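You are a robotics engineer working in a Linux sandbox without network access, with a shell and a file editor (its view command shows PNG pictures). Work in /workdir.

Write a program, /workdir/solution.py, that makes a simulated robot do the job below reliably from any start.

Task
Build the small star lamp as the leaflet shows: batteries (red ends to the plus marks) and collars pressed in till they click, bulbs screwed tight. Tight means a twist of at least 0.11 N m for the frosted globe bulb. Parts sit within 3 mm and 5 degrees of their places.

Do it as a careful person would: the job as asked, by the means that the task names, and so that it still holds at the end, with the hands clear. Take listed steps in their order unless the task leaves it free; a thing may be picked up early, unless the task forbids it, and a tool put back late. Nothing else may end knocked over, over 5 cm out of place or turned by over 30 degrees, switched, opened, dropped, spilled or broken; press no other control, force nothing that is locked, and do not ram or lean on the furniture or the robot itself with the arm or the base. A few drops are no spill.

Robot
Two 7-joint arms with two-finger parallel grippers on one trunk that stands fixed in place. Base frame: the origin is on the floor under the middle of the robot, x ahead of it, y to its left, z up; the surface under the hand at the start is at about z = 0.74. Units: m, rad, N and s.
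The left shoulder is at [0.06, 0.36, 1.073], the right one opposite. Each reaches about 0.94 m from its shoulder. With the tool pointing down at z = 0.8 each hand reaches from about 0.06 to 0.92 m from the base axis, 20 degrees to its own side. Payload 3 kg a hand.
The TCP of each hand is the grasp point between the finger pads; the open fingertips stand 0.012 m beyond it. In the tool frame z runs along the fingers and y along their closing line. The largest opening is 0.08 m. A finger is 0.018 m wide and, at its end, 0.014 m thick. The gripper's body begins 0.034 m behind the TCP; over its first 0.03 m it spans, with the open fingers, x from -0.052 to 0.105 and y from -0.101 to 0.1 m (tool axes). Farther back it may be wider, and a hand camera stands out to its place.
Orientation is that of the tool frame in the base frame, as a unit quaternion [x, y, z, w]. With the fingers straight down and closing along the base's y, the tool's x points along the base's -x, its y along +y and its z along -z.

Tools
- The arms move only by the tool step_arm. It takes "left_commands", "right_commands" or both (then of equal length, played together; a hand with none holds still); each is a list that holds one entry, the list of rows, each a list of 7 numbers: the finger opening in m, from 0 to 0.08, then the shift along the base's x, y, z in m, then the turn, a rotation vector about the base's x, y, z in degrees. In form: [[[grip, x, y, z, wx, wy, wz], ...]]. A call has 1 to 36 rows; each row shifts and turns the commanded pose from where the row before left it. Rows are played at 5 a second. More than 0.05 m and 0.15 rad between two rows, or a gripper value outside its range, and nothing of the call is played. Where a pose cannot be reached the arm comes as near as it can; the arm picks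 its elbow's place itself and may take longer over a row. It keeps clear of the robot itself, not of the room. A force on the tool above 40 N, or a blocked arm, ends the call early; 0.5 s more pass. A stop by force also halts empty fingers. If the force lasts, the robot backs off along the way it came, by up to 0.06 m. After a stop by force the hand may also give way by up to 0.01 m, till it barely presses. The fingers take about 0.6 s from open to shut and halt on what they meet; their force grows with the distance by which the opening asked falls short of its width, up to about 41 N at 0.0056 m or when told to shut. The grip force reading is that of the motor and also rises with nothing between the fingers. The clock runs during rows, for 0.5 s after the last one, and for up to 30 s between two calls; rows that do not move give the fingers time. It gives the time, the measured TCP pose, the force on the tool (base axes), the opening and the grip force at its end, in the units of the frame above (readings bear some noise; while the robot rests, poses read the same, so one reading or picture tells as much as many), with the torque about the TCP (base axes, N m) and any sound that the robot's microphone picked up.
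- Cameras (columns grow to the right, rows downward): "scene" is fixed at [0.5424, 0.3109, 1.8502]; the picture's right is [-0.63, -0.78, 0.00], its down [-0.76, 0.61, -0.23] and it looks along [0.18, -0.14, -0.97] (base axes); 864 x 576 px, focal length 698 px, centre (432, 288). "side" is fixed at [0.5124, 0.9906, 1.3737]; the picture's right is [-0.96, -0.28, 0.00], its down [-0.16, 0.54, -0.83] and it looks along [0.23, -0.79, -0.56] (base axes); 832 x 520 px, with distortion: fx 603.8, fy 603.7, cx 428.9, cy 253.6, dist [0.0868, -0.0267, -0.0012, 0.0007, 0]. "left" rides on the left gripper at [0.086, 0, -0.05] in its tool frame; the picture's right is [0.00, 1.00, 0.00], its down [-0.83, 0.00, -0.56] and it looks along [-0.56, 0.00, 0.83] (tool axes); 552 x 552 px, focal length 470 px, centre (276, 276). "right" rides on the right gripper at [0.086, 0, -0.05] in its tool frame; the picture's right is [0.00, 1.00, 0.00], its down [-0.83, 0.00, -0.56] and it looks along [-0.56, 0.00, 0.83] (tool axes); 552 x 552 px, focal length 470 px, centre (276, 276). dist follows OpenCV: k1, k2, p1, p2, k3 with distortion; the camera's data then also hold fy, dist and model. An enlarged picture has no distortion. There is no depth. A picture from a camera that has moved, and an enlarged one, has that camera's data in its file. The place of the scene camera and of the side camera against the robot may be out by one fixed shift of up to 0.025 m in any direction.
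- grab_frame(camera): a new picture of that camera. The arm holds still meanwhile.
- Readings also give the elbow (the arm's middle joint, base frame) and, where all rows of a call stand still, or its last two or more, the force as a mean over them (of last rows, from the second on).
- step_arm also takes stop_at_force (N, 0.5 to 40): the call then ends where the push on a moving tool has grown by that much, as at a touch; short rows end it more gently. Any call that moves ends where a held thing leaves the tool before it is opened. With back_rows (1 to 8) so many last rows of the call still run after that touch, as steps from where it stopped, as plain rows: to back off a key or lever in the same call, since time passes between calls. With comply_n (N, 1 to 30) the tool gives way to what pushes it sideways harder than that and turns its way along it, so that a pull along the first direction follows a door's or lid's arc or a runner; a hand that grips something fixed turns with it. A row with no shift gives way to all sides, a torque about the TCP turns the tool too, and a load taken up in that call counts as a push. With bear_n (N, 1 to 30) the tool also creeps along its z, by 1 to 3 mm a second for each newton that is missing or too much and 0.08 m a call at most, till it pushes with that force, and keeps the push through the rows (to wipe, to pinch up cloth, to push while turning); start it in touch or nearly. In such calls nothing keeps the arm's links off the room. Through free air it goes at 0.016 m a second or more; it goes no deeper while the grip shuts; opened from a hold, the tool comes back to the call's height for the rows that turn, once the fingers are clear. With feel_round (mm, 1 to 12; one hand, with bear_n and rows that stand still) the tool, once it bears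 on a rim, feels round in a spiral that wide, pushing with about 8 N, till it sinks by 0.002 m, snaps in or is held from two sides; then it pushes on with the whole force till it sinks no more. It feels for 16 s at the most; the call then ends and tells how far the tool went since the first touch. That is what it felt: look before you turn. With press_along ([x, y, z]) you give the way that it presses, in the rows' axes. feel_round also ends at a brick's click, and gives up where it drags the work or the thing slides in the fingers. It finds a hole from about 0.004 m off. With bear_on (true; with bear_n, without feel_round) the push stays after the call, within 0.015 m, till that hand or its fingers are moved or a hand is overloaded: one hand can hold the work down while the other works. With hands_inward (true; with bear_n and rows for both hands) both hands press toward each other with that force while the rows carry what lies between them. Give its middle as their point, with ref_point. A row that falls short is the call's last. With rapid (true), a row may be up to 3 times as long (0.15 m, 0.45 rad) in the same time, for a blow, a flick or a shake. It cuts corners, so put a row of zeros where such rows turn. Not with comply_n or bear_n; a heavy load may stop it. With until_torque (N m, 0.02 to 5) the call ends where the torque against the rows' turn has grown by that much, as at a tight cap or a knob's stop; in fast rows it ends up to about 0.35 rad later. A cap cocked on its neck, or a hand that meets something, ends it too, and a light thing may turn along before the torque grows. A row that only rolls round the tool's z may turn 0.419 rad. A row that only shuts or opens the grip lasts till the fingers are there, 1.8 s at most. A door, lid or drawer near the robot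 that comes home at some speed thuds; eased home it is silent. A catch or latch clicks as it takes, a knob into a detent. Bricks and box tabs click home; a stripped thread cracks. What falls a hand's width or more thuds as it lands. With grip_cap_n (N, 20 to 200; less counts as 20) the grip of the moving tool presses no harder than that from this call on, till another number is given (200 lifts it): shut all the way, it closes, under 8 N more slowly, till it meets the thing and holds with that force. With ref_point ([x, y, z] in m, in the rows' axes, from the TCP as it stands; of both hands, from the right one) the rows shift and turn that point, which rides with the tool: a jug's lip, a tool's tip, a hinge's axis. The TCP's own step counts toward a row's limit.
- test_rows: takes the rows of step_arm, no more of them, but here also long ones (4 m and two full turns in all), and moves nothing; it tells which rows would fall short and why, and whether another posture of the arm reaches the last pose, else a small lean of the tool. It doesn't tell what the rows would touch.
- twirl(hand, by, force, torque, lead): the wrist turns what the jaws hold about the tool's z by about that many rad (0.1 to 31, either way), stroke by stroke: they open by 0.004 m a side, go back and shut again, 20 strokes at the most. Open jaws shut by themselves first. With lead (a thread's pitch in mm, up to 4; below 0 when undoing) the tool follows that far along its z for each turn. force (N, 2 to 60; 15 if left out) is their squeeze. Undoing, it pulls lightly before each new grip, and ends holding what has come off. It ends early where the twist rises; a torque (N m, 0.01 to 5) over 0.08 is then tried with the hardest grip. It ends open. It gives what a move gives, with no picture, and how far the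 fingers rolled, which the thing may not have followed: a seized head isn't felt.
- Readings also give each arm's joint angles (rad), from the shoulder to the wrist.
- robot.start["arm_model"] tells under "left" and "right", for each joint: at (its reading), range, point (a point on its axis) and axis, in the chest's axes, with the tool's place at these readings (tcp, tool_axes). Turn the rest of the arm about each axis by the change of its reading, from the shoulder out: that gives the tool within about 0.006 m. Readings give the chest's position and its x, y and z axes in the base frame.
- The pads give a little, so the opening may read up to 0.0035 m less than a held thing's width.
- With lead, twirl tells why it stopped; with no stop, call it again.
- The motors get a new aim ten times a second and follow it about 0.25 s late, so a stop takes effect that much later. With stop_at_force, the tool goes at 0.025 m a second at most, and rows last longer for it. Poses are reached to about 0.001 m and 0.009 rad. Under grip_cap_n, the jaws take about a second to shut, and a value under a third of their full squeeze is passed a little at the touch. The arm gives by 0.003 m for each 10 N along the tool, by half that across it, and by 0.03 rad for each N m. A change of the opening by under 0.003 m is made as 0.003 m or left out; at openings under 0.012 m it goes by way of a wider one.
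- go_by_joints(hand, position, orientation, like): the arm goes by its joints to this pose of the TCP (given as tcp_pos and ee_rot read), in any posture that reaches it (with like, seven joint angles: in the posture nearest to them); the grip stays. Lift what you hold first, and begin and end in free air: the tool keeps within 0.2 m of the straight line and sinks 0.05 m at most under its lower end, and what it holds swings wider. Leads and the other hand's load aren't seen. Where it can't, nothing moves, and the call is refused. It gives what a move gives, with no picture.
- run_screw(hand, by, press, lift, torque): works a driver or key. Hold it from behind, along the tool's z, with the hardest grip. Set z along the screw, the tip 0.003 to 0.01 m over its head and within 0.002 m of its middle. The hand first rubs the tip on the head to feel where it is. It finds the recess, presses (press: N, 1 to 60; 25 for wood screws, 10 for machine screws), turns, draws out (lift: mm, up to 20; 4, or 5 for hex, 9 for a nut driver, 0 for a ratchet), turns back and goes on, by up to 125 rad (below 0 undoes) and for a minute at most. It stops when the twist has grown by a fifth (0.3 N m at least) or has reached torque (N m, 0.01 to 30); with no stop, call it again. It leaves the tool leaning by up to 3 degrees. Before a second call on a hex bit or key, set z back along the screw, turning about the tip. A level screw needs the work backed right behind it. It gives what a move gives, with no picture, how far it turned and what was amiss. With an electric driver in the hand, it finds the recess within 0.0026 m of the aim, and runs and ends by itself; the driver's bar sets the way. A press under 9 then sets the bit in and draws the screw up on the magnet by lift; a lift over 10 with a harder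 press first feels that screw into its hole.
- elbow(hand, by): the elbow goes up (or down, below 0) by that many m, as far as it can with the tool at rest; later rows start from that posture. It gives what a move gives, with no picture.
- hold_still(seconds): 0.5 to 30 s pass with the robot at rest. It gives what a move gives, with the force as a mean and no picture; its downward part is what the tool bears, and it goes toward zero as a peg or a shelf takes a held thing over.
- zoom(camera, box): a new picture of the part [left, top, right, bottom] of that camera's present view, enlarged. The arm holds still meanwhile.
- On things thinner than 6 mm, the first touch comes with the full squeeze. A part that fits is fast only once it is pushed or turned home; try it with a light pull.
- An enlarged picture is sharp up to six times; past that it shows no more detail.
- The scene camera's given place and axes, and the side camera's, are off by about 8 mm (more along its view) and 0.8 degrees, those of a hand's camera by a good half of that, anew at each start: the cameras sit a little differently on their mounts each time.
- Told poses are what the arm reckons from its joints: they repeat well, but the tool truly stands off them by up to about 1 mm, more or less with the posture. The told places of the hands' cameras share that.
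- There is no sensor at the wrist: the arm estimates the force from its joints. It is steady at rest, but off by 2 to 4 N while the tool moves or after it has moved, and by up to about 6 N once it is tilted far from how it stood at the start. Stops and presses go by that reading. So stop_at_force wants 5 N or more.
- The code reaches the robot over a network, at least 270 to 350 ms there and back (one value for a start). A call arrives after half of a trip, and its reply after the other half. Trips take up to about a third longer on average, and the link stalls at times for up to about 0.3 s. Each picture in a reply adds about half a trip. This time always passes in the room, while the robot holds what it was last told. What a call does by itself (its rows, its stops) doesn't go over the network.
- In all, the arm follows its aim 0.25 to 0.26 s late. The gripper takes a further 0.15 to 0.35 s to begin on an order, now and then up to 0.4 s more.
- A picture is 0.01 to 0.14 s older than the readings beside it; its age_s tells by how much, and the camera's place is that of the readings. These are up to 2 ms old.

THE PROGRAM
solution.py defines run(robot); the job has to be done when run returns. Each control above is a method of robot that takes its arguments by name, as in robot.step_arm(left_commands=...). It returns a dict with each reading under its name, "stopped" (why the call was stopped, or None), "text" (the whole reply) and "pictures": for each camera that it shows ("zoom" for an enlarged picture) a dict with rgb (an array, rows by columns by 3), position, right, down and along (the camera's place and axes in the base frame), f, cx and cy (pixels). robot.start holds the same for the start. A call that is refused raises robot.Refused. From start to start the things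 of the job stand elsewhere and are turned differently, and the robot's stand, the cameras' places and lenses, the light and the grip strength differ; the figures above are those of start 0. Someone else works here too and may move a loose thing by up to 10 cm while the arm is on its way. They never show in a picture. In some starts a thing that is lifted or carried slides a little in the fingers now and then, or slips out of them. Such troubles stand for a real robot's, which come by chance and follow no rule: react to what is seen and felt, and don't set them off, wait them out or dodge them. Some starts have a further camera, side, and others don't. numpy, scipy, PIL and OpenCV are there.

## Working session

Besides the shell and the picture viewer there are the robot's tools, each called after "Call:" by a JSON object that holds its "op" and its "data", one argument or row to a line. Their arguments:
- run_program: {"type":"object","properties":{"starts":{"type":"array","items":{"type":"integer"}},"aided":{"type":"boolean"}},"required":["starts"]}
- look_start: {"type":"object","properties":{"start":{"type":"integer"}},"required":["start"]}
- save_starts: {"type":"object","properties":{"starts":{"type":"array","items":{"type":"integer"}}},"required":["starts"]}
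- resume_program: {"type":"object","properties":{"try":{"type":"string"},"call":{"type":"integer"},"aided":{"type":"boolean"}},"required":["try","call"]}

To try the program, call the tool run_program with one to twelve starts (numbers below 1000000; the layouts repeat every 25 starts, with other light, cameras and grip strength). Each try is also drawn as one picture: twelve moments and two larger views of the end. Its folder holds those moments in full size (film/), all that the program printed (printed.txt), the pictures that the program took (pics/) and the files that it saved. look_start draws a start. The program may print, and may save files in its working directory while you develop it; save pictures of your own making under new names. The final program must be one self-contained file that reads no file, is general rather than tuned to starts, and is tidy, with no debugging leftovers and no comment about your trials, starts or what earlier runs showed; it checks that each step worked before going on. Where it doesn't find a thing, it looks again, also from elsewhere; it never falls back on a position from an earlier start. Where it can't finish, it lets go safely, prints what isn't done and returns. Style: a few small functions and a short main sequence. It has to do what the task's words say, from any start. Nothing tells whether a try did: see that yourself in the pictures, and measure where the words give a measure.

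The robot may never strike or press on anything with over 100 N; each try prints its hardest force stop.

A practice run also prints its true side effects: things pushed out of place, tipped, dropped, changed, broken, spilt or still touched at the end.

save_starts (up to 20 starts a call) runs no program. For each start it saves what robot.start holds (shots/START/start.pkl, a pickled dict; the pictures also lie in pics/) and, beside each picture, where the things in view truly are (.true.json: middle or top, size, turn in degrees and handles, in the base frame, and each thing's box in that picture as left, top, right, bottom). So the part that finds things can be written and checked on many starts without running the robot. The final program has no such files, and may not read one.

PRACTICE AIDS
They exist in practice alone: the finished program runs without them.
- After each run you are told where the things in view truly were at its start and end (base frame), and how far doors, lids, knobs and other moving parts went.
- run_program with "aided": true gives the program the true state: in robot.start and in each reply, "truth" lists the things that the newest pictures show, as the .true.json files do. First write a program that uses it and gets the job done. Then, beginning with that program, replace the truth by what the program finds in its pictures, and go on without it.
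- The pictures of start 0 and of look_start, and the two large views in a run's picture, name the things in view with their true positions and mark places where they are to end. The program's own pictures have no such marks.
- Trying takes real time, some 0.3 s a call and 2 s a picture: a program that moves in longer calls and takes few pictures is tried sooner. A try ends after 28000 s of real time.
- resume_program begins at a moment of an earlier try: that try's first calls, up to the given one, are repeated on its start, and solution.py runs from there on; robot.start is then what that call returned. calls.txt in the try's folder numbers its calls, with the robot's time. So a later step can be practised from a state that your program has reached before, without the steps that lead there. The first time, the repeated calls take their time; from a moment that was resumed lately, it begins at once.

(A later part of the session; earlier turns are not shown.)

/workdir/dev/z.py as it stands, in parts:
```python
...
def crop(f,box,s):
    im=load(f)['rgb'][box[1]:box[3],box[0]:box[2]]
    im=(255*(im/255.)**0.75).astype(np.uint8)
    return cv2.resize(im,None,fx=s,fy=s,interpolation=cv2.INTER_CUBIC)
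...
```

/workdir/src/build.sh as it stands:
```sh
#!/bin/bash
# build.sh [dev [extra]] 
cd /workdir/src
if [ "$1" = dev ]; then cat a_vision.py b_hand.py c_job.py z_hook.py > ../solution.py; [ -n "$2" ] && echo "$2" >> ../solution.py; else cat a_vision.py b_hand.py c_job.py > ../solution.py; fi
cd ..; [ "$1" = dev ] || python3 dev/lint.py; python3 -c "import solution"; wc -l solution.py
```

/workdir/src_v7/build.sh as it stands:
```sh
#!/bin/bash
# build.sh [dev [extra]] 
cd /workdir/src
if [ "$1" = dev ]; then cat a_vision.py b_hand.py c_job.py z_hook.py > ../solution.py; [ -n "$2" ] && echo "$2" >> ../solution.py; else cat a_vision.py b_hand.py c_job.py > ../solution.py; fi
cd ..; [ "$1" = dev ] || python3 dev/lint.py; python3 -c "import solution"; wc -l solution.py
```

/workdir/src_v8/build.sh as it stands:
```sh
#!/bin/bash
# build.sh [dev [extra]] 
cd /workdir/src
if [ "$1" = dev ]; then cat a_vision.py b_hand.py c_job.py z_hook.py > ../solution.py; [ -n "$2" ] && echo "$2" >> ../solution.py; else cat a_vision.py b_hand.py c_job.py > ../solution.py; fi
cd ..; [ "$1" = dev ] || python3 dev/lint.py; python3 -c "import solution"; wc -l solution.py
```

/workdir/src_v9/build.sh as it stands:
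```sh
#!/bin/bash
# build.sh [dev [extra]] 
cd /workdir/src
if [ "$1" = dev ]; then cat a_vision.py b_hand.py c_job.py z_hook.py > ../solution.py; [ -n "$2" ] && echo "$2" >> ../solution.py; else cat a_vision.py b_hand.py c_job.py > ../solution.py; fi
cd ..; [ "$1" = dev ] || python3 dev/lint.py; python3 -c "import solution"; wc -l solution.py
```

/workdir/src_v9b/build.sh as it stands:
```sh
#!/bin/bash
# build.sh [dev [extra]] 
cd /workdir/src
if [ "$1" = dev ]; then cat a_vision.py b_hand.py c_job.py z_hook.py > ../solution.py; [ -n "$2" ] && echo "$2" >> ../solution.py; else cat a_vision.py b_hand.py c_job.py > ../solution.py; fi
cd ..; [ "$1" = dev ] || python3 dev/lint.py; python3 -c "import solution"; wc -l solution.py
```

```bash
cd /workdir; src/build.sh; cmp solution.py dev/cand.py && cp solution.py dev/final_v10.py && rm -rf src_v10 && cp -r src src_v10; md5sum solution.py; diff dev/final_v9.py solution.py | head -100; df -h /workdir | tail -1
```

```text
unused set()
1425 solution.py
d9dcea0972b98018dc74334469350709  solution.py
302c302
<     rests: tuple  # heights over the table at which its origin may lie
---
>     rests: tuple  # heights over the table at which its origin may lie, or seem to
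310c310
< LAMP = Kind("pan", (0,), (0, PAN_WALL), [(is_lamp, star_corners(*PAN_STAR))], STAR_YAWS, lamp_shape)
---
> LAMP = Kind("pan", (0, -18 * MM, 18 * MM), (0, PAN_WALL), [(is_lamp, star_corners(*PAN_STAR))], STAR_YAWS, lamp_shape)
621c621,622
<             likely = merit > (0.52 if kind is COLLAR else 0.62) and abs(pose[2, 3] - guess[2, 3]) < 0.02
---
>             leeway = 0.04 if kind is LAMP else 0.02
>             likely = merit > (0.52 if kind is COLLAR else 0.62) and abs(pose[2, 3] - guess[2, 3]) < leeway
696a698
> MOUNT_PLAY = np.array([4, 4, 8]) * MM
699,713c701,711
< def survey(job, hand):
<     """Views of the lamp from three sides, and its pose in the camera's frame in each."""
<     views, sightings = [], []
<     for heading, distance in SURVEY[hand.side]:
<         known = job.last_seen.get(LAMP.name)
<         view = hand.look_at(known + 0.03 * UP, distance, heading * DEG) if known is not None else None
<         found = job.sight(view, LAMP) if view else []
<         if not found:
<             job.find_lamp(hand)
<             raise Setback("the pan was not where it had been seen")
<         job.update_lamp(found[0])
<         views.append(view)
<         sightings.append(np.linalg.inv(view.camera) @ refine(view, lamp_shape, job.lamp, (20, 20, 20, 3, 3, 5))[0])
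<     return views, sightings
< 
---
> def survey(job, hand, heading, distance):
>     """A view of the lamp from that side, and the lamp's pose in the camera's frame."""
>     known = job.last_seen.get(LAMP.name)
>     view = hand.look_at(known + 0.03 * UP, distance, heading) if known is not None else None
>     found = job.sight(view, LAMP) if view else []
>     if not found:
>         job.find_lamp(hand)
>         raise Setback("the pan was not where it had been seen")
>     job.update_lamp(found[0])
>     as_seen = shifted(job.lamp, (found[0][2, 3] - TABLE) * UP)
>     return view, np.linalg.inv(view.camera) @ refine(view, lamp_shape, as_seen, (20, 20, 20, 3, 3, 5))[0]
715,717d712
< def calibrate(job, hand):
<     """Finds how the hand's camera must sit on its mount for its views of the lamp to agree; returns the views."""
<     views, sightings = survey(job, job.take_turn(hand))
718a714,715
> def fit_mount(lamp, sightings):
>     """How the camera must sit on its mount, and where the lamp must stand, for the sightings to agree."""
720c717
<         return frame(x[:3], x[3:6]), job.lamp @ frame((*x[6:8], 0), x[8] * UP)
---
>         return frame(x[:3], x[3:6]), lamp @ frame((*x[6:8], 0), x[8] * UP)
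723,725c720,723
<         mount, lamp = unpack(x)
<         return np.concatenate([weighed(np.linalg.inv(lamp) @ view.told @ mount @ seen, 0.3 * MM, 0.12 * DEG)
<                                for view, seen in zip(views, sightings)] + [weighed(mount, 4 * MM, 0.4 * DEG)])
---
>         mount, pose = unpack(x)
>         return np.concatenate([weighed(mount, MOUNT_PLAY, 0.4 * DEG)]
>                               + [weighed(np.linalg.inv(pose) @ view.told @ mount @ seen, 0.3 * MM, 0.12 * DEG)
>                                  for view, seen in sightings])
730,732c728,739
<     hand.mount, lamp = unpack(fit.x)
<     job.update_lamp(lamp)
<     return views
---
>     return unpack(fit.x)
> 
> 
> def calibrate(job, hand):
>     """Corrects the place of the hand's camera, view by view, from three sides of the lamp; returns the views."""
>     job.take_turn(hand)
>     sightings = []
>     for heading, distance in SURVEY[hand.side]:
>         sightings.append(survey(job, hand, heading * DEG, distance))
>         hand.mount, lamp = fit_mount(job.lamp, sightings)
>         job.update_lamp(lamp)
>     return [view for view, _ in sightings]
/dev/vda        252G   11G   71G  14% /
```

Call:
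{"op": "run_program", "data": {
  "starts": [411,523,524,525,526,527,528,529,530,531,532,533],
  "aided": false
}}

```text
start 411: the program ran to its end; ended at 728 s after 382 calls; force stops 0; side effects: none; picture: runs/047_start411/film.png
truly, at the start (base frame, m): black star pan middle [0.799, 0.136, 0.762], turned -83.0 degrees; copper star face middle [0.747, 0.466, 0.753], turned -112.0 degrees; blue battery middle [0.607, -0.053, 0.753], turned -117.0 degrees; blue battery middle [0.644, -0.072, 0.753], turned -117.0 degrees; brass collar middle [0.621, 0.059, 0.747], turned -111.0 degrees; brass collar middle [0.74, -0.126, 0.747], turned -98.0 degrees; brass collar middle [0.747, -0.233, 0.747], turned -111.0 degrees; brass collar middle [0.67, -0.145, 0.747], turned -75.0 degrees; brass collar middle [0.744, -0.072, 0.747], turned -122.0 degrees; frosted globe bulb middle [0.89, -0.111, 0.773], turned -86.0 degrees; frosted globe bulb middle [0.895, -0.179, 0.773], turned -86.0 degrees; frosted globe bulb middle [0.9, -0.247, 0.773], turned -86.0 degrees; frosted globe bulb middle [0.828, -0.15, 0.773], turned -86.0 degrees; frosted globe bulb middle [0.833, -0.217, 0.773], turned -86.0 degrees; gingerbread fence middle [0.699, -0.397, 0.77], turned -90.0 degrees; flat-topped fir biscuit middle [0.749, -0.402, 0.785], turned -90.0 degrees
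truly, at the end (base frame, m): black star pan middle [0.672, 0.143, 0.762], turned -112.0 degrees; copper star face middle [0.658, 0.136, 0.78], turned 176.0 degrees; blue battery middle [0.646, 0.153, 0.756], turned -112.0 degrees; blue battery middle [0.673, 0.143, 0.756], turned -112.0 degrees; brass collar middle [0.588, 0.13, 0.777], turned -143.0 degrees; brass collar middle [0.655, 0.074, 0.777], turned -109.0 degrees; brass collar middle [0.728, 0.121, 0.777], turned -112.0 degrees; brass collar middle [0.707, 0.205, 0.777], turned -79.0 degrees; brass collar middle [0.62, 0.211, 0.777], turned -144.0 degrees; frosted globe bulb middle [0.588, 0.13, 0.797], turned -90.0 degrees; frosted globe bulb middle [0.62, 0.211, 0.797], turned -80.0 degrees; frosted globe bulb middle [0.655, 0.074, 0.797], turned -86.0 degrees; frosted globe bulb middle [0.707, 0.205, 0.797], turned -85.0 degrees; frosted globe bulb middle [0.728, 0.121, 0.797], turned -86.0 degrees; gingerbread man middle [0.699, -0.5, 0.785], turned -90.0 degrees; gingerbread fence middle [0.699, -0.397, 0.77], turned -90.0 degrees

start 523: the program ran to its end; ended at 816 s after 417 calls; force stops 0; side effects: none; picture: runs/047_start523/film.png
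truly, at the start (base frame, m): black star pan middle [0.795, 0.155, 0.762], turned -94.0 degrees; copper star face middle [0.806, 0.452, 0.753], turned -84.0 degrees; blue battery middle [0.595, -0.042, 0.753], turned -102.0 degrees; blue battery middle [0.635, -0.051, 0.753], turned -102.0 degrees; brass collar middle [0.701, -0.057, 0.747], turned -118.0 degrees; brass collar middle [0.74, -0.118, 0.747], turned -89.0 degrees; brass collar middle [0.609, -0.124, 0.747], turned -76.0 degrees; brass collar middle [0.741, -0.2, 0.747], turned -86.0 degrees; brass collar middle [0.639, -0.222, 0.747], turned -81.0 degrees; frosted globe bulb middle [0.867, -0.061, 0.773], turned -85.0 degrees; frosted globe bulb middle [0.873, -0.129, 0.773], turned -85.0 degrees; frosted globe bulb middle [0.879, -0.197, 0.773], turned -85.0 degrees; frosted globe bulb middle [0.806, -0.101, 0.773], turned -85.0 degrees; frosted globe bulb middle [0.812, -0.168, 0.773], turned -85.0 degrees; battery rest middle [0.615, -0.046, 0.744], turned -102.0 degrees; gingerbread fence middle [0.699, -0.397, 0.77], turned -90.0 degrees
truly, at the end (base frame, m): black star pan middle [0.674, 0.142, 0.762], turned -98.0 degrees; copper star face middle [0.673, 0.143, 0.779], turned -98.0 degrees; blue battery middle [0.647, 0.146, 0.756], turned -98.0 degrees; blue battery middle [0.675, 0.142, 0.756], turned -98.0 degrees; brass collar middle [0.673, 0.071, 0.777], turned -121.0 degrees; brass collar middle [0.608, 0.196, 0.777], turned -71.0 degrees; brass collar middle [0.734, 0.133, 0.777], turned -76.0 degrees; brass collar middle [0.694, 0.211, 0.777], turned -73.0 degrees; brass collar middle [0.595, 0.11, 0.777], turned -63.0 degrees; frosted globe bulb middle [0.595, 0.11, 0.797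], turned -79.0 degrees; frosted globe bulb middle [0.608, 0.196, 0.797], turned -68.0 degrees; frosted globe bulb middle [0.673, 0.071, 0.797], turned -75.0 degrees; frosted globe bulb middle [0.694, 0.211, 0.797], turned -73.0 degrees; frosted globe bulb middle [0.734, 0.133, 0.797], turned -75.0 degrees; gingerbread man middle [0.699, -0.5, 0.785], turned -90.0 degrees; gingerbread fence middle [0.699, -0.397, 0.77], turned -90.0 degrees
lay_face: the face slipped out of the fingers

start 524: the program ran to its end; ended at 720 s after 390 calls; force stops 0; side effects: none; picture: runs/047_start524/film.png
truly, at the start (base frame, m): black star pan middle [0.721, 0.148, 0.762], turned -97.0 degrees; copper star face middle [0.733, 0.472, 0.753], turned -90.0 degrees; blue battery middle [0.587, -0.05, 0.753], turned -84.0 degrees; blue battery middle [0.628, -0.046, 0.753], turned -84.0 degrees; brass collar middle [0.723, -0.061, 0.747], turned -78.0 degrees; brass collar middle [0.746, -0.127, 0.747], turned -85.0 degrees; brass collar middle [0.729, -0.187, 0.747], turned -94.0 degrees; brass collar middle [0.623, -0.133, 0.747], turned -69.0 degrees; brass collar middle [0.635, -0.248, 0.747], turned -88.0 degrees; frosted globe bulb middle [0.888, -0.107, 0.773], turned -90.0 degrees; frosted globe bulb middle [0.888, -0.175, 0.773], turned -90.0 degrees; frosted globe bulb middle [0.888, -0.243, 0.773], turned -90.0 degrees; frosted globe bulb middle [0.824, -0.141, 0.773], turned -90.0 degrees; frosted globe bulb middle [0.824, -0.209, 0.773], turned -90.0 degrees; gingerbread fence middle [0.699, -0.397, 0.77], turned -90.0 degrees; flat-topped fir biscuit middle [0.749, -0.402, 0.785], turned -90.0 degrees
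truly, at the end (base frame, m): black star pan middle [0.676, 0.144, 0.762], turned -101.0 degrees; copper star face middle [0.675, 0.145, 0.779], turned -101.0 degrees; blue battery middle [0.649, 0.15, 0.756], turned -101.0 degrees; blue battery middle [0.678, 0.144, 0.756], turned -101.0 degrees; brass collar middle [0.596, 0.116, 0.777], turned -68.0 degrees; brass collar middle [0.672, 0.073, 0.777], turned -75.0 degrees; brass collar middle [0.736, 0.133, 0.777], turned -83.0 degrees; brass collar middle [0.613, 0.201, 0.777], turned -52.0 degrees; brass collar middle [0.699, 0.212, 0.777], turned -74.0 degrees; frosted globe bulb middle [0.596, 0.116, 0.797], turned -83.0 degrees; frosted globe bulb middle [0.613, 0.201, 0.797], turned -74.0 degrees; frosted globe bulb middle [0.672, 0.073, 0.797], turned -79.0 degrees; frosted globe bulb middle [0.699, 0.212, 0.797], turned -79.0 degrees; frosted globe bulb middle [0.736, 0.133, 0.797], turned -80.0 degrees; gingerbread man middle [0.699, -0.5, 0.785], turned -90.0 degrees; gingerbread fence middle [0.699, -0.397, 0.77], turned -90.0 degrees

start 525: the program ran to its end; ended at 764 s after 403 calls; force stops 0; side effects: none; picture: runs/047_start525/film.png
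truly, at the start (base frame, m): black star pan middle [0.774, 0.147, 0.762], turned -96.0 degrees; copper star face middle [0.763, 0.485, 0.753], turned -68.0 degrees; blue battery middle [0.598, -0.039, 0.753], turned -92.0 degrees; blue battery middle [0.639, -0.041, 0.753], turned -91.0 degrees; brass collar middle [0.708, -0.045, 0.747], turned -114.0 degrees; brass collar middle [0.727, -0.098, 0.747], turned -84.0 degrees; brass collar middle [0.711, -0.206, 0.747], turned -89.0 degrees; brass collar middle [0.628, -0.132, 0.747], turned -114.0 degrees; brass collar middle [0.76, -0.269, 0.747], turned -68.0 degrees; frosted globe bulb middle [0.876, -0.069, 0.773], turned -89.0 degrees; frosted globe bulb middle [0.877, -0.137, 0.773], turned -89.0 degrees; frosted globe bulb middle [0.878, -0.205, 0.773], turned -89.0 degrees; frosted globe bulb middle [0.812, -0.104, 0.773], turned -89.0 degrees; frosted globe bulb middle [0.813, -0.172, 0.773], turned -89.0 degrees; battery rest middle [0.619, -0.04, 0.744], turned -92.0 degrees; gingerbread fence middle [0.699, -0.397, 0.77], turned -90.0 degrees
truly, at the end (base frame, m): black star pan middle [0.673, 0.14, 0.762], turned -115.0 degrees; copper star face middle [0.669, 0.155, 0.779], turned -43.0 degrees; blue battery middle [0.648, 0.152, 0.756], turned -115.0 degrees; blue battery middle [0.675, 0.14, 0.756], turned -115.0 degrees; brass collar middle [0.589, 0.132, 0.777], turned -123.0 degrees; brass collar middle [0.652, 0.072, 0.777], turned -94.0 degrees; brass collar middle [0.728, 0.114, 0.777], turned -96.0 degrees; brass collar middle [0.626, 0.211, 0.777], turned -119.0 degrees; brass collar middle [0.712, 0.2, 0.777], turned -62.0 degrees; frosted globe bulb middle [0.589, 0.132, 0.797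], turned -98.0 degrees; frosted globe bulb middle [0.626, 0.211, 0.797], turned -89.0 degrees; frosted globe bulb middle [0.652, 0.072, 0.797], turned -94.0 degrees; frosted globe bulb middle [0.712, 0.2, 0.797], turned -95.0 degrees; frosted globe bulb middle [0.728, 0.114, 0.797], turned -96.0 degrees; gingerbread man middle [0.699, -0.5, 0.785], turned -90.0 degrees; gingerbread fence middle [0.699, -0.397, 0.77], turned -90.0 degrees
lay_face: the fingers missed the face

start 526: the program ran to its end; ended at 725 s after 372 calls; force stops 0; side effects: none; picture: runs/047_start526/film.png
truly, at the start (base frame, m): black star pan middle [0.786, 0.146, 0.762], turned -77.0 degrees; copper star face middle [0.807, 0.482, 0.753], turned -108.0 degrees; blue battery middle [0.63, -0.057, 0.753], turned -109.0 degrees; blue battery middle [0.669, -0.07, 0.753], turned -109.0 degrees; brass collar middle [0.736, -0.078, 0.747], turned -90.0 degrees; brass collar middle [0.719, -0.125, 0.747], turned -94.0 degrees; brass collar middle [0.707, -0.223, 0.747], turned -82.0 degrees; brass collar middle [0.662, -0.14, 0.747], turned -87.0 degrees; brass collar middle [0.606, -0.193, 0.747], turned -109.0 degrees; frosted globe bulb middle [0.869, -0.071, 0.773], turned -90.0 degrees; frosted globe bulb middle [0.869, -0.139, 0.773], turned -90.0 degrees; frosted globe bulb middle [0.869, -0.207, 0.773], turned -90.0 degrees; frosted globe bulb middle [0.805, -0.105, 0.773], turned -90.0 degrees; frosted globe bulb middle [0.805, -0.173, 0.773], turned -90.0 degrees; gingerbread fence middle [0.699, -0.397, 0.77], turned -90.0 degrees; battery rest middle [0.65, -0.063, 0.744], turned -109.0 degrees
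truly, at the end (base frame, m): black star pan middle [0.68, 0.144, 0.762], turned -110.0 degrees; copper star face middle [0.667, 0.137, 0.78], turned 178.0 degrees; blue battery middle [0.654, 0.154, 0.756], turned -110.0 degrees; blue battery middle [0.681, 0.144, 0.756], turned -110.0 degrees; brass collar middle [0.597, 0.128, 0.777], turned -121.0 degrees; brass collar middle [0.626, 0.21, 0.777], turned -106.0 degrees; brass collar middle [0.737, 0.124, 0.777], turned -82.0 degrees; brass collar middle [0.666, 0.075, 0.777], turned -97.0 degrees; brass collar middle [0.713, 0.207, 0.777], turned -109.0 degrees; frosted globe bulb middle [0.597, 0.128, 0.797], turned -95.0 degrees; frosted globe bulb middle [0.626, 0.21, 0.797], turned -85.0 degrees; frosted globe bulb middle [0.666, 0.075, 0.797], turned -91.0 degrees; frosted globe bulb middle [0.713, 0.207, 0.797], turned -91.0 degrees; frosted globe bulb middle [0.737, 0.124, 0.797], turned -92.0 degrees; gingerbread man middle [0.699, -0.5, 0.785], turned -90.0 degrees; gingerbread fence middle [0.699, -0.397, 0.77], turned -90.0 degrees

start 527: the program ran to its end; ended at 745 s after 402 calls; force stops 0; side effects: none; picture: runs/047_start527/film.png
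truly, at the start (base frame, m): black star pan middle [0.711, 0.135, 0.762], turned -81.0 degrees; copper star face middle [0.784, 0.467, 0.753], turned -94.0 degrees; blue battery middle [0.613, -0.071, 0.753], turned -94.0 degrees; blue battery middle [0.654, -0.074, 0.753], turned -94.0 degrees; brass collar middle [0.716, -0.046, 0.747], turned -86.0 degrees; brass collar middle [0.746, -0.114, 0.747], turned -128.0 degrees; brass collar middle [0.704, -0.233, 0.747], turned -102.0 degrees; brass collar middle [0.597, -0.157, 0.747], turned -108.0 degrees; brass collar middle [0.726, -0.172, 0.747], turned -110.0 degrees; frosted globe bulb middle [0.892, -0.109, 0.773], turned -85.0 degrees; frosted globe bulb middle [0.897, -0.177, 0.773], turned -85.0 degrees; frosted globe bulb middle [0.903, -0.245, 0.773], turned -85.0 degrees; frosted globe bulb middle [0.831, -0.148, 0.773], turned -85.0 degrees; frosted globe bulb middle [0.836, -0.216, 0.773], turned -85.0 degrees; battery rest middle [0.634, -0.072, 0.744], turned -94.0 degrees; gingerbread fence middle [0.699, -0.397, 0.77], turned -90.0 degrees
truly, at the end (base frame, m): black star pan middle [0.674, 0.15, 0.762], turned -102.0 degrees; copper star face middle [0.662, 0.141, 0.78], turned -173.0 degrees; blue battery middle [0.647, 0.155, 0.756], turned -101.0 degrees; blue battery middle [0.676, 0.15, 0.756], turned -101.0 degrees; brass collar middle [0.594, 0.122, 0.777], turned -94.0 degrees; brass collar middle [0.612, 0.207, 0.777], turned -126.0 degrees; brass collar middle [0.734, 0.138, 0.777], turned -87.0 degrees; brass collar middle [0.698, 0.217, 0.777], turned -106.0 degrees; brass collar middle [0.67, 0.079, 0.777], turned -114.0 degrees; frosted globe bulb middle [0.594, 0.122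, 0.797], turned -80.0 degrees; frosted globe bulb middle [0.612, 0.207, 0.797], turned -69.0 degrees; frosted globe bulb middle [0.67, 0.079, 0.797], turned -76.0 degrees; frosted globe bulb middle [0.698, 0.217, 0.797], turned -75.0 degrees; frosted globe bulb middle [0.734, 0.138, 0.797], turned -76.0 degrees; gingerbread man middle [0.699, -0.5, 0.785], turned -90.0 degrees; gingerbread fence middle [0.699, -0.397, 0.77], turned -90.0 degrees
fit_collar: the collar is no longer where it was

start 528: the program ran to its end; ended at 767 s after 404 calls; force stops 0; side effects: none; picture: runs/047_start528/film.png
truly, at the start (base frame, m): black star pan middle [0.751, 0.132, 0.762], turned -91.0 degrees; copper star face middle [0.697, 0.434, 0.753], turned -90.0 degrees; blue battery middle [0.634, -0.071, 0.753], turned -82.0 degrees; blue battery middle [0.675, -0.065, 0.753], turned -82.0 degrees; brass collar middle [0.727, -0.038, 0.747], turned -80.0 degrees; brass collar middle [0.717, -0.136, 0.747], turned -89.0 degrees; brass collar middle [0.721, -0.207, 0.747], turned -97.0 degrees; brass collar middle [0.645, -0.137, 0.747], turned -78.0 degrees; brass collar middle [0.631, -0.198, 0.747], turned -93.0 degrees; frosted globe bulb middle [0.862, -0.074, 0.773], turned -91.0 degrees; frosted globe bulb middle [0.861, -0.142, 0.773], turned -91.0 degrees; frosted globe bulb middle [0.86, -0.21, 0.773], turned -91.0 degrees; frosted globe bulb middle [0.798, -0.107, 0.773], turned -91.0 degrees; frosted globe bulb middle [0.797, -0.175, 0.773], turned -91.0 degrees; gingerbread fence middle [0.699, -0.397, 0.77], turned -90.0 degrees; flat-topped fir biscuit middle [0.749, -0.402, 0.785], turned -90.0 degrees
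truly, at the end (base frame, m): black star pan middle [0.671, 0.142, 0.762], turned -98.0 degrees; copper star face middle [0.66, 0.132, 0.779], turned -170.0 degrees; blue battery middle [0.644, 0.146, 0.756], turned -98.0 degrees; blue battery middle [0.673, 0.142, 0.756], turned -99.0 degrees; brass collar middle [0.593, 0.109, 0.777], turned -76.0 degrees; brass collar middle [0.672, 0.071, 0.777], turned -84.0 degrees; brass collar middle [0.691, 0.21, 0.777], turned -79.0 degrees; brass collar middle [0.605, 0.195, 0.777], turned -67.0 degrees; brass collar middle [0.732, 0.133, 0.777], turned -83.0 degrees; frosted globe bulb middle [0.593, 0.109, 0.797], turned -84.0 degrees; frosted globe bulb middle [0.605, 0.195, 0.797], turned -73.0 degrees; frosted globe bulb middle [0.672, 0.071, 0.797], turned -79.0 degrees; frosted globe bulb middle [0.691, 0.21, 0.797], turned -79.0 degrees; frosted globe bulb middle [0.732, 0.133, 0.797], turned -80.0 degrees; gingerbread man middle [0.699, -0.5, 0.785], turned -90.0 degrees; gingerbread fence middle [0.699, -0.397, 0.77], turned -90.0 degrees
fit_collar: the collar is no longer where it was

start 529: the program ran to its end; ended at 717 s after 388 calls; force stops 0; side effects: none; picture: runs/047_start529/film.png
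truly, at the start (base frame, m): black star pan middle [0.792, 0.129, 0.762], turned -92.0 degrees; copper star face middle [0.711, 0.479, 0.753], turned -85.0 degrees; blue battery middle [0.617, -0.067, 0.753], turned -87.0 degrees; blue battery middle [0.659, -0.065, 0.753], turned -87.0 degrees; brass collar middle [0.726, -0.063, 0.747], turned -92.0 degrees; brass collar middle [0.724, -0.129, 0.747], turned -58.0 degrees; brass collar middle [0.737, -0.214, 0.747], turned -105.0 degrees; brass collar middle [0.647, -0.148, 0.747], turned -86.0 degrees; brass collar middle [0.668, -0.198, 0.747], turned -82.0 degrees; frosted globe bulb middle [0.881, -0.093, 0.773], turned -89.0 degrees; frosted globe bulb middle [0.882, -0.161, 0.773], turned -89.0 degrees; frosted globe bulb middle [0.883, -0.229, 0.773], turned -89.0 degrees; frosted globe bulb middle [0.817, -0.128, 0.773], turned -89.0 degrees; frosted globe bulb middle [0.818, -0.196, 0.773], turned -89.0 degrees; gingerbread fence middle [0.699, -0.397, 0.77], turned -90.0 degrees; flat-topped fir biscuit middle [0.749, -0.402, 0.785], turned -90.0 degrees
truly, at the end (base frame, m): black star pan middle [0.675, 0.145, 0.762], turned -114.0 degrees; copper star face middle [0.662, 0.139, 0.779], turned 174.0 degrees; blue battery middle [0.65, 0.156, 0.756], turned -114.0 degrees; blue battery middle [0.676, 0.145, 0.756], turned -114.0 degrees; brass collar middle [0.591, 0.135, 0.777], turned -104.0 degrees; brass collar middle [0.655, 0.077, 0.777], turned -70.0 degrees; brass collar middle [0.731, 0.121, 0.777], turned -109.0 degrees; brass collar middle [0.626, 0.215, 0.777], turned -59.0 degrees; brass collar middle [0.712, 0.206, 0.777], turned -84.0 degrees; frosted globe bulb middle [0.591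, 0.135, 0.797], turned -97.0 degrees; frosted globe bulb middle [0.626, 0.215, 0.797], turned -86.0 degrees; frosted globe bulb middle [0.655, 0.077, 0.797], turned -92.0 degrees; frosted globe bulb middle [0.712, 0.206, 0.797], turned -91.0 degrees; frosted globe bulb middle [0.731, 0.121, 0.797], turned -93.0 degrees; gingerbread man middle [0.699, -0.5, 0.785], turned -90.0 degrees; gingerbread fence middle [0.699, -0.397, 0.77], turned -90.0 degrees

start 530: the program ran to its end; ended at 745 s after 385 calls; force stops 0; side effects: none; picture: runs/047_start530/film.png
truly, at the start (base frame, m): black star pan middle [0.747, 0.162, 0.762], turned -90.0 degrees; copper star face middle [0.757, 0.477, 0.753], turned -88.0 degrees; blue battery middle [0.617, -0.033, 0.753], turned -94.0 degrees; blue battery middle [0.658, -0.035, 0.753], turned -93.0 degrees; brass collar middle [0.743, -0.028, 0.747], turned -75.0 degrees; brass collar middle [0.708, -0.129, 0.747], turned -86.0 degrees; brass collar middle [0.745, -0.18, 0.747], turned -87.0 degrees; brass collar middle [0.638, -0.122, 0.747], turned -55.0 degrees; brass collar middle [0.733, -0.25, 0.747], turned -59.0 degrees; frosted globe bulb middle [0.875, -0.068, 0.773], turned -72.0 degrees; frosted globe bulb middle [0.895, -0.133, 0.773], turned -72.0 degrees; frosted globe bulb middle [0.916, -0.198, 0.773], turned -72.0 degrees; frosted globe bulb middle [0.824, -0.12, 0.773], turned -72.0 degrees; frosted globe bulb middle [0.845, -0.185, 0.773], turned -72.0 degrees; battery rest middle [0.638, -0.033, 0.744], turned -93.0 degrees; gingerbread fence middle [0.699, -0.397, 0.77], turned -90.0 degrees
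truly, at the end (base frame, m): black star pan middle [0.673, 0.146, 0.762], turned -93.0 degrees; copper star face middle [0.663, 0.135, 0.779], turned -164.0 degrees; blue battery middle [0.646, 0.147, 0.756], turned -93.0 degrees; blue battery middle [0.675, 0.146, 0.756], turned -92.0 degrees; brass collar middle [0.599, 0.106, 0.777], turned -68.0 degrees; brass collar middle [0.603, 0.193, 0.777], turned -66.0 degrees; brass collar middle [0.687, 0.216, 0.777], turned -66.0 degrees; brass collar middle [0.68, 0.075, 0.777], turned -48.0 degrees; brass collar middle [0.734, 0.143, 0.777], turned -40.0 degrees; frosted globe bulb middle [0.68, 0.075, 0.797], turned -65.0 degrees; frosted globe bulb middle [0.603, 0.193, 0.797], turned -49.0 degrees; frosted globe bulb middle [0.599, 0.106, 0.797], turned -50.0 degrees; frosted globe bulb middle [0.734, 0.143, 0.797], turned -60.0 degrees; frosted globe bulb middle [0.687, 0.216, 0.797], turned -49.0 degrees; gingerbread man middle [0.699, -0.5, 0.785], turned -90.0 degrees; gingerbread fence middle [0.699, -0.397, 0.77], turned -90.0 degrees

start 531: the program ran to its end; ended at 797 s after 423 calls; force stops 0; side effects: none; picture: runs/047_start531/film.png
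truly, at the start (base frame, m): black star pan middle [0.787, 0.156, 0.762], turned -94.0 degrees; copper star face middle [0.764, 0.488, 0.753], turned -92.0 degrees; blue battery middle [0.593, -0.066, 0.753], turned -72.0 degrees; blue battery middle [0.632, -0.053, 0.753], turned -72.0 degrees; brass collar middle [0.689, -0.078, 0.747], turned -59.0 degrees; brass collar middle [0.733, -0.143, 0.747], turned -96.0 degrees; brass collar middle [0.713, -0.236, 0.747], turned -69.0 degrees; brass collar middle [0.633, -0.155, 0.747], turned -93.0 degrees; brass collar middle [0.637, -0.21, 0.747], turned -67.0 degrees; frosted globe bulb middle [0.87, -0.034, 0.773], turned -83.0 degrees; frosted globe bulb middle [0.878, -0.101, 0.773], turned -83.0 degrees; frosted globe bulb middle [0.887, -0.169, 0.773], turned -83.0 degrees; frosted globe bulb middle [0.811, -0.076, 0.773], turned -83.0 degrees; frosted globe bulb middle [0.819, -0.143, 0.773], turned -83.0 degrees; gingerbread fence middle [0.699, -0.397, 0.77], turned -90.0 degrees; flat-topped fir biscuit middle [0.749, -0.402, 0.785], turned -90.0 degrees
truly, at the end (base frame, m): black star pan middle [0.675, 0.144, 0.762], turned -88.0 degrees; copper star face middle [0.673, 0.144, 0.779], turned -88.0 degrees; blue battery middle [0.647, 0.143, 0.756], turned -88.0 degrees; blue battery middle [0.676, 0.144, 0.756], turned -88.0 degrees; brass collar middle [0.603, 0.098, 0.777], turned -42.0 degrees; brass collar middle [0.687, 0.074, 0.777], turned -82.0 degrees; brass collar middle [0.683, 0.214, 0.777], turned -37.0 degrees; brass collar middle [0.601, 0.185, 0.777], turned -91.0 degrees; brass collar middle [0.736, 0.145, 0.777], turned -45.0 degrees; frosted globe bulb middle [0.603, 0.098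, 0.797], turned -67.0 degrees; frosted globe bulb middle [0.601, 0.185, 0.797], turned -56.0 degrees; frosted globe bulb middle [0.687, 0.074, 0.797], turned -63.0 degrees; frosted globe bulb middle [0.683, 0.214, 0.797], turned -60.0 degrees; frosted globe bulb middle [0.736, 0.145, 0.797], turned -64.0 degrees; gingerbread man middle [0.699, -0.5, 0.785], turned -90.0 degrees; gingerbread fence middle [0.699, -0.397, 0.77], turned -90.0 degrees
lay_face: the fingers missed the face

start 532: the program ran to its end; ended at 740 s after 383 calls; force stops 0; side effects: none; picture: runs/047_start532/film.png
truly, at the start (base frame, m): black star pan middle [0.734, 0.158, 0.762], turned -86.0 degrees; copper star face middle [0.782, 0.459, 0.753], turned -96.0 degrees; blue battery middle [0.59, -0.063, 0.753], turned -76.0 degrees; blue battery middle [0.63, -0.052, 0.753], turned -75.0 degrees; brass collar middle [0.688, -0.039, 0.747], turned -85.0 degrees; brass collar middle [0.718, -0.135, 0.747], turned -97.0 degrees; brass collar middle [0.706, -0.247, 0.747], turned -85.0 degrees; brass collar middle [0.626, -0.135, 0.747], turned -68.0 degrees; brass collar middle [0.634, -0.245, 0.747], turned -65.0 degrees; frosted globe bulb middle [0.865, -0.089, 0.773], turned -88.0 degrees; frosted globe bulb middle [0.868, -0.157, 0.773], turned -88.0 degrees; frosted globe bulb middle [0.871, -0.225, 0.773], turned -88.0 degrees; frosted globe bulb middle [0.803, -0.126, 0.773], turned -88.0 degrees; frosted globe bulb middle [0.805, -0.194, 0.773], turned -88.0 degrees; gingerbread fence middle [0.699, -0.397, 0.77], turned -90.0 degrees; flat-topped fir biscuit middle [0.749, -0.402, 0.785], turned -90.0 degrees
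truly, at the end (base frame, m): black star pan middle [0.671, 0.141, 0.762], turned -94.0 degrees; copper star face middle [0.661, 0.13, 0.779], turned -166.0 degrees; blue battery middle [0.644, 0.143, 0.756], turned -94.0 degrees; blue battery middle [0.673, 0.141, 0.756], turned -94.0 degrees; brass collar middle [0.595, 0.103, 0.777], turned -78.0 degrees; brass collar middle [0.602, 0.19, 0.777], turned -80.0 degrees; brass collar middle [0.686, 0.21, 0.777], turned -62.0 degrees; brass collar middle [0.676, 0.07, 0.777], turned -65.0 degrees; brass collar middle [0.732, 0.136, 0.777], turned -48.0 degrees; frosted globe bulb middle [0.595, 0.103, 0.797], turned -75.0 degrees; frosted globe bulb middle [0.602, 0.19, 0.797], turned -66.0 degrees; frosted globe bulb middle [0.676, 0.07, 0.797], turned -71.0 degrees; frosted globe bulb middle [0.686, 0.21, 0.797], turned -71.0 degrees; frosted globe bulb middle [0.732, 0.136, 0.797], turned -72.0 degrees; gingerbread man middle [0.699, -0.5, 0.785], turned -90.0 degrees; gingerbread fence middle [0.699, -0.397, 0.77], turned -90.0 degrees

start 533: the program ran to its end; ended at 727 s after 396 calls; force stops 0; side effects: none; picture: runs/047_start533/film.png
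truly, at the start (base frame, m): black star pan middle [0.72, 0.132, 0.762], turned -89.0 degrees; copper star face middle [0.764, 0.486, 0.753], turned -120.0 degrees; blue battery middle [0.623, -0.058, 0.753], turned -92.0 degrees; blue battery middle [0.664, -0.059, 0.753], turned -91.0 degrees; brass collar middle [0.724, -0.08, 0.747], turned -80.0 degrees; brass collar middle [0.744, -0.141, 0.747], turned -87.0 degrees; brass collar middle [0.758, -0.225, 0.747], turned -88.0 degrees; brass collar middle [0.64, -0.15, 0.747], turned -118.0 degrees; brass collar middle [0.696, -0.248, 0.747], turned -102.0 degrees; frosted globe bulb middle [0.884, -0.097, 0.773], turned -81.0 degrees; frosted globe bulb middle [0.894, -0.164, 0.773], turned -81.0 degrees; frosted globe bulb middle [0.904, -0.232, 0.773], turned -81.0 degrees; frosted globe bulb middle [0.825, -0.14, 0.773], turned -81.0 degrees; frosted globe bulb middle [0.835, -0.207, 0.773], turned -81.0 degrees; gingerbread fence middle [0.699, -0.397, 0.77], turned -90.0 degrees; flat-topped fir biscuit middle [0.749, -0.402, 0.785], turned -90.0 degrees
truly, at the end (base frame, m): black star pan middle [0.675, 0.13, 0.762], turned -105.0 degrees; copper star face middle [0.663, 0.121, 0.779], turned -177.0 degrees; blue battery middle [0.648, 0.137, 0.756], turned -105.0 degrees; blue battery middle [0.677, 0.13, 0.756], turned -105.0 degrees; brass collar middle [0.594, 0.106, 0.777], turned -81.0 degrees; brass collar middle [0.667, 0.059, 0.777], turned -88.0 degrees; brass collar middle [0.734, 0.114, 0.777], turned -83.0 degrees; brass collar middle [0.616, 0.191, 0.777], turned -111.0 degrees; brass collar middle [0.702, 0.195, 0.777], turned -88.0 degrees; frosted globe bulb middle [0.594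, 0.106, 0.797], turned -80.0 degrees; frosted globe bulb middle [0.616, 0.191, 0.797], turned -70.0 degrees; frosted globe bulb middle [0.667, 0.059, 0.797], turned -75.0 degrees; frosted globe bulb middle [0.702, 0.195, 0.797], turned -74.0 degrees; frosted globe bulb middle [0.734, 0.114, 0.797], turned -75.0 degrees; gingerbread man middle [0.699, -0.5, 0.785], turned -90.0 degrees; gingerbread fence middle [0.699, -0.397, 0.77], turned -90.0 degrees
```

```bash
cd /workdir; ls runs/047_start525/film; python3 - <<'P'
import glob
from PIL import Image, ImageDraw
runs=sorted(glob.glob('runs/047_start*'))
W,H=400,267
m=Image.new('RGB',(4*W,3*H))
for k,r in enumerate(runs):
    im=Image.open(r+'/film.png').convert('RGB').crop((20,600,620,1000)).resize((W,H))
    fs=sorted(glob.glob(r+'/film/*'))
    f=[x for x in fs if 'end' not in x][-1]
    im=Image.open(f).convert('RGB').resize((W,H))
    ImageDraw.Draw(im).text((4,4),r[-3:],fill=(255,255,0))
    m.paste(im,((k%4)*W,(k//4)*H))
m.save('view/end047.png'); print('saved')
P
```

```text
00_0s.png
01_37s.png
02_60s.png
03_102s.png
04_130s.png
05_187s.png
06_232s.png
07_327s.png
08_404s.png
09_556s.png
10_656s.png
11_764s.png
saved
```

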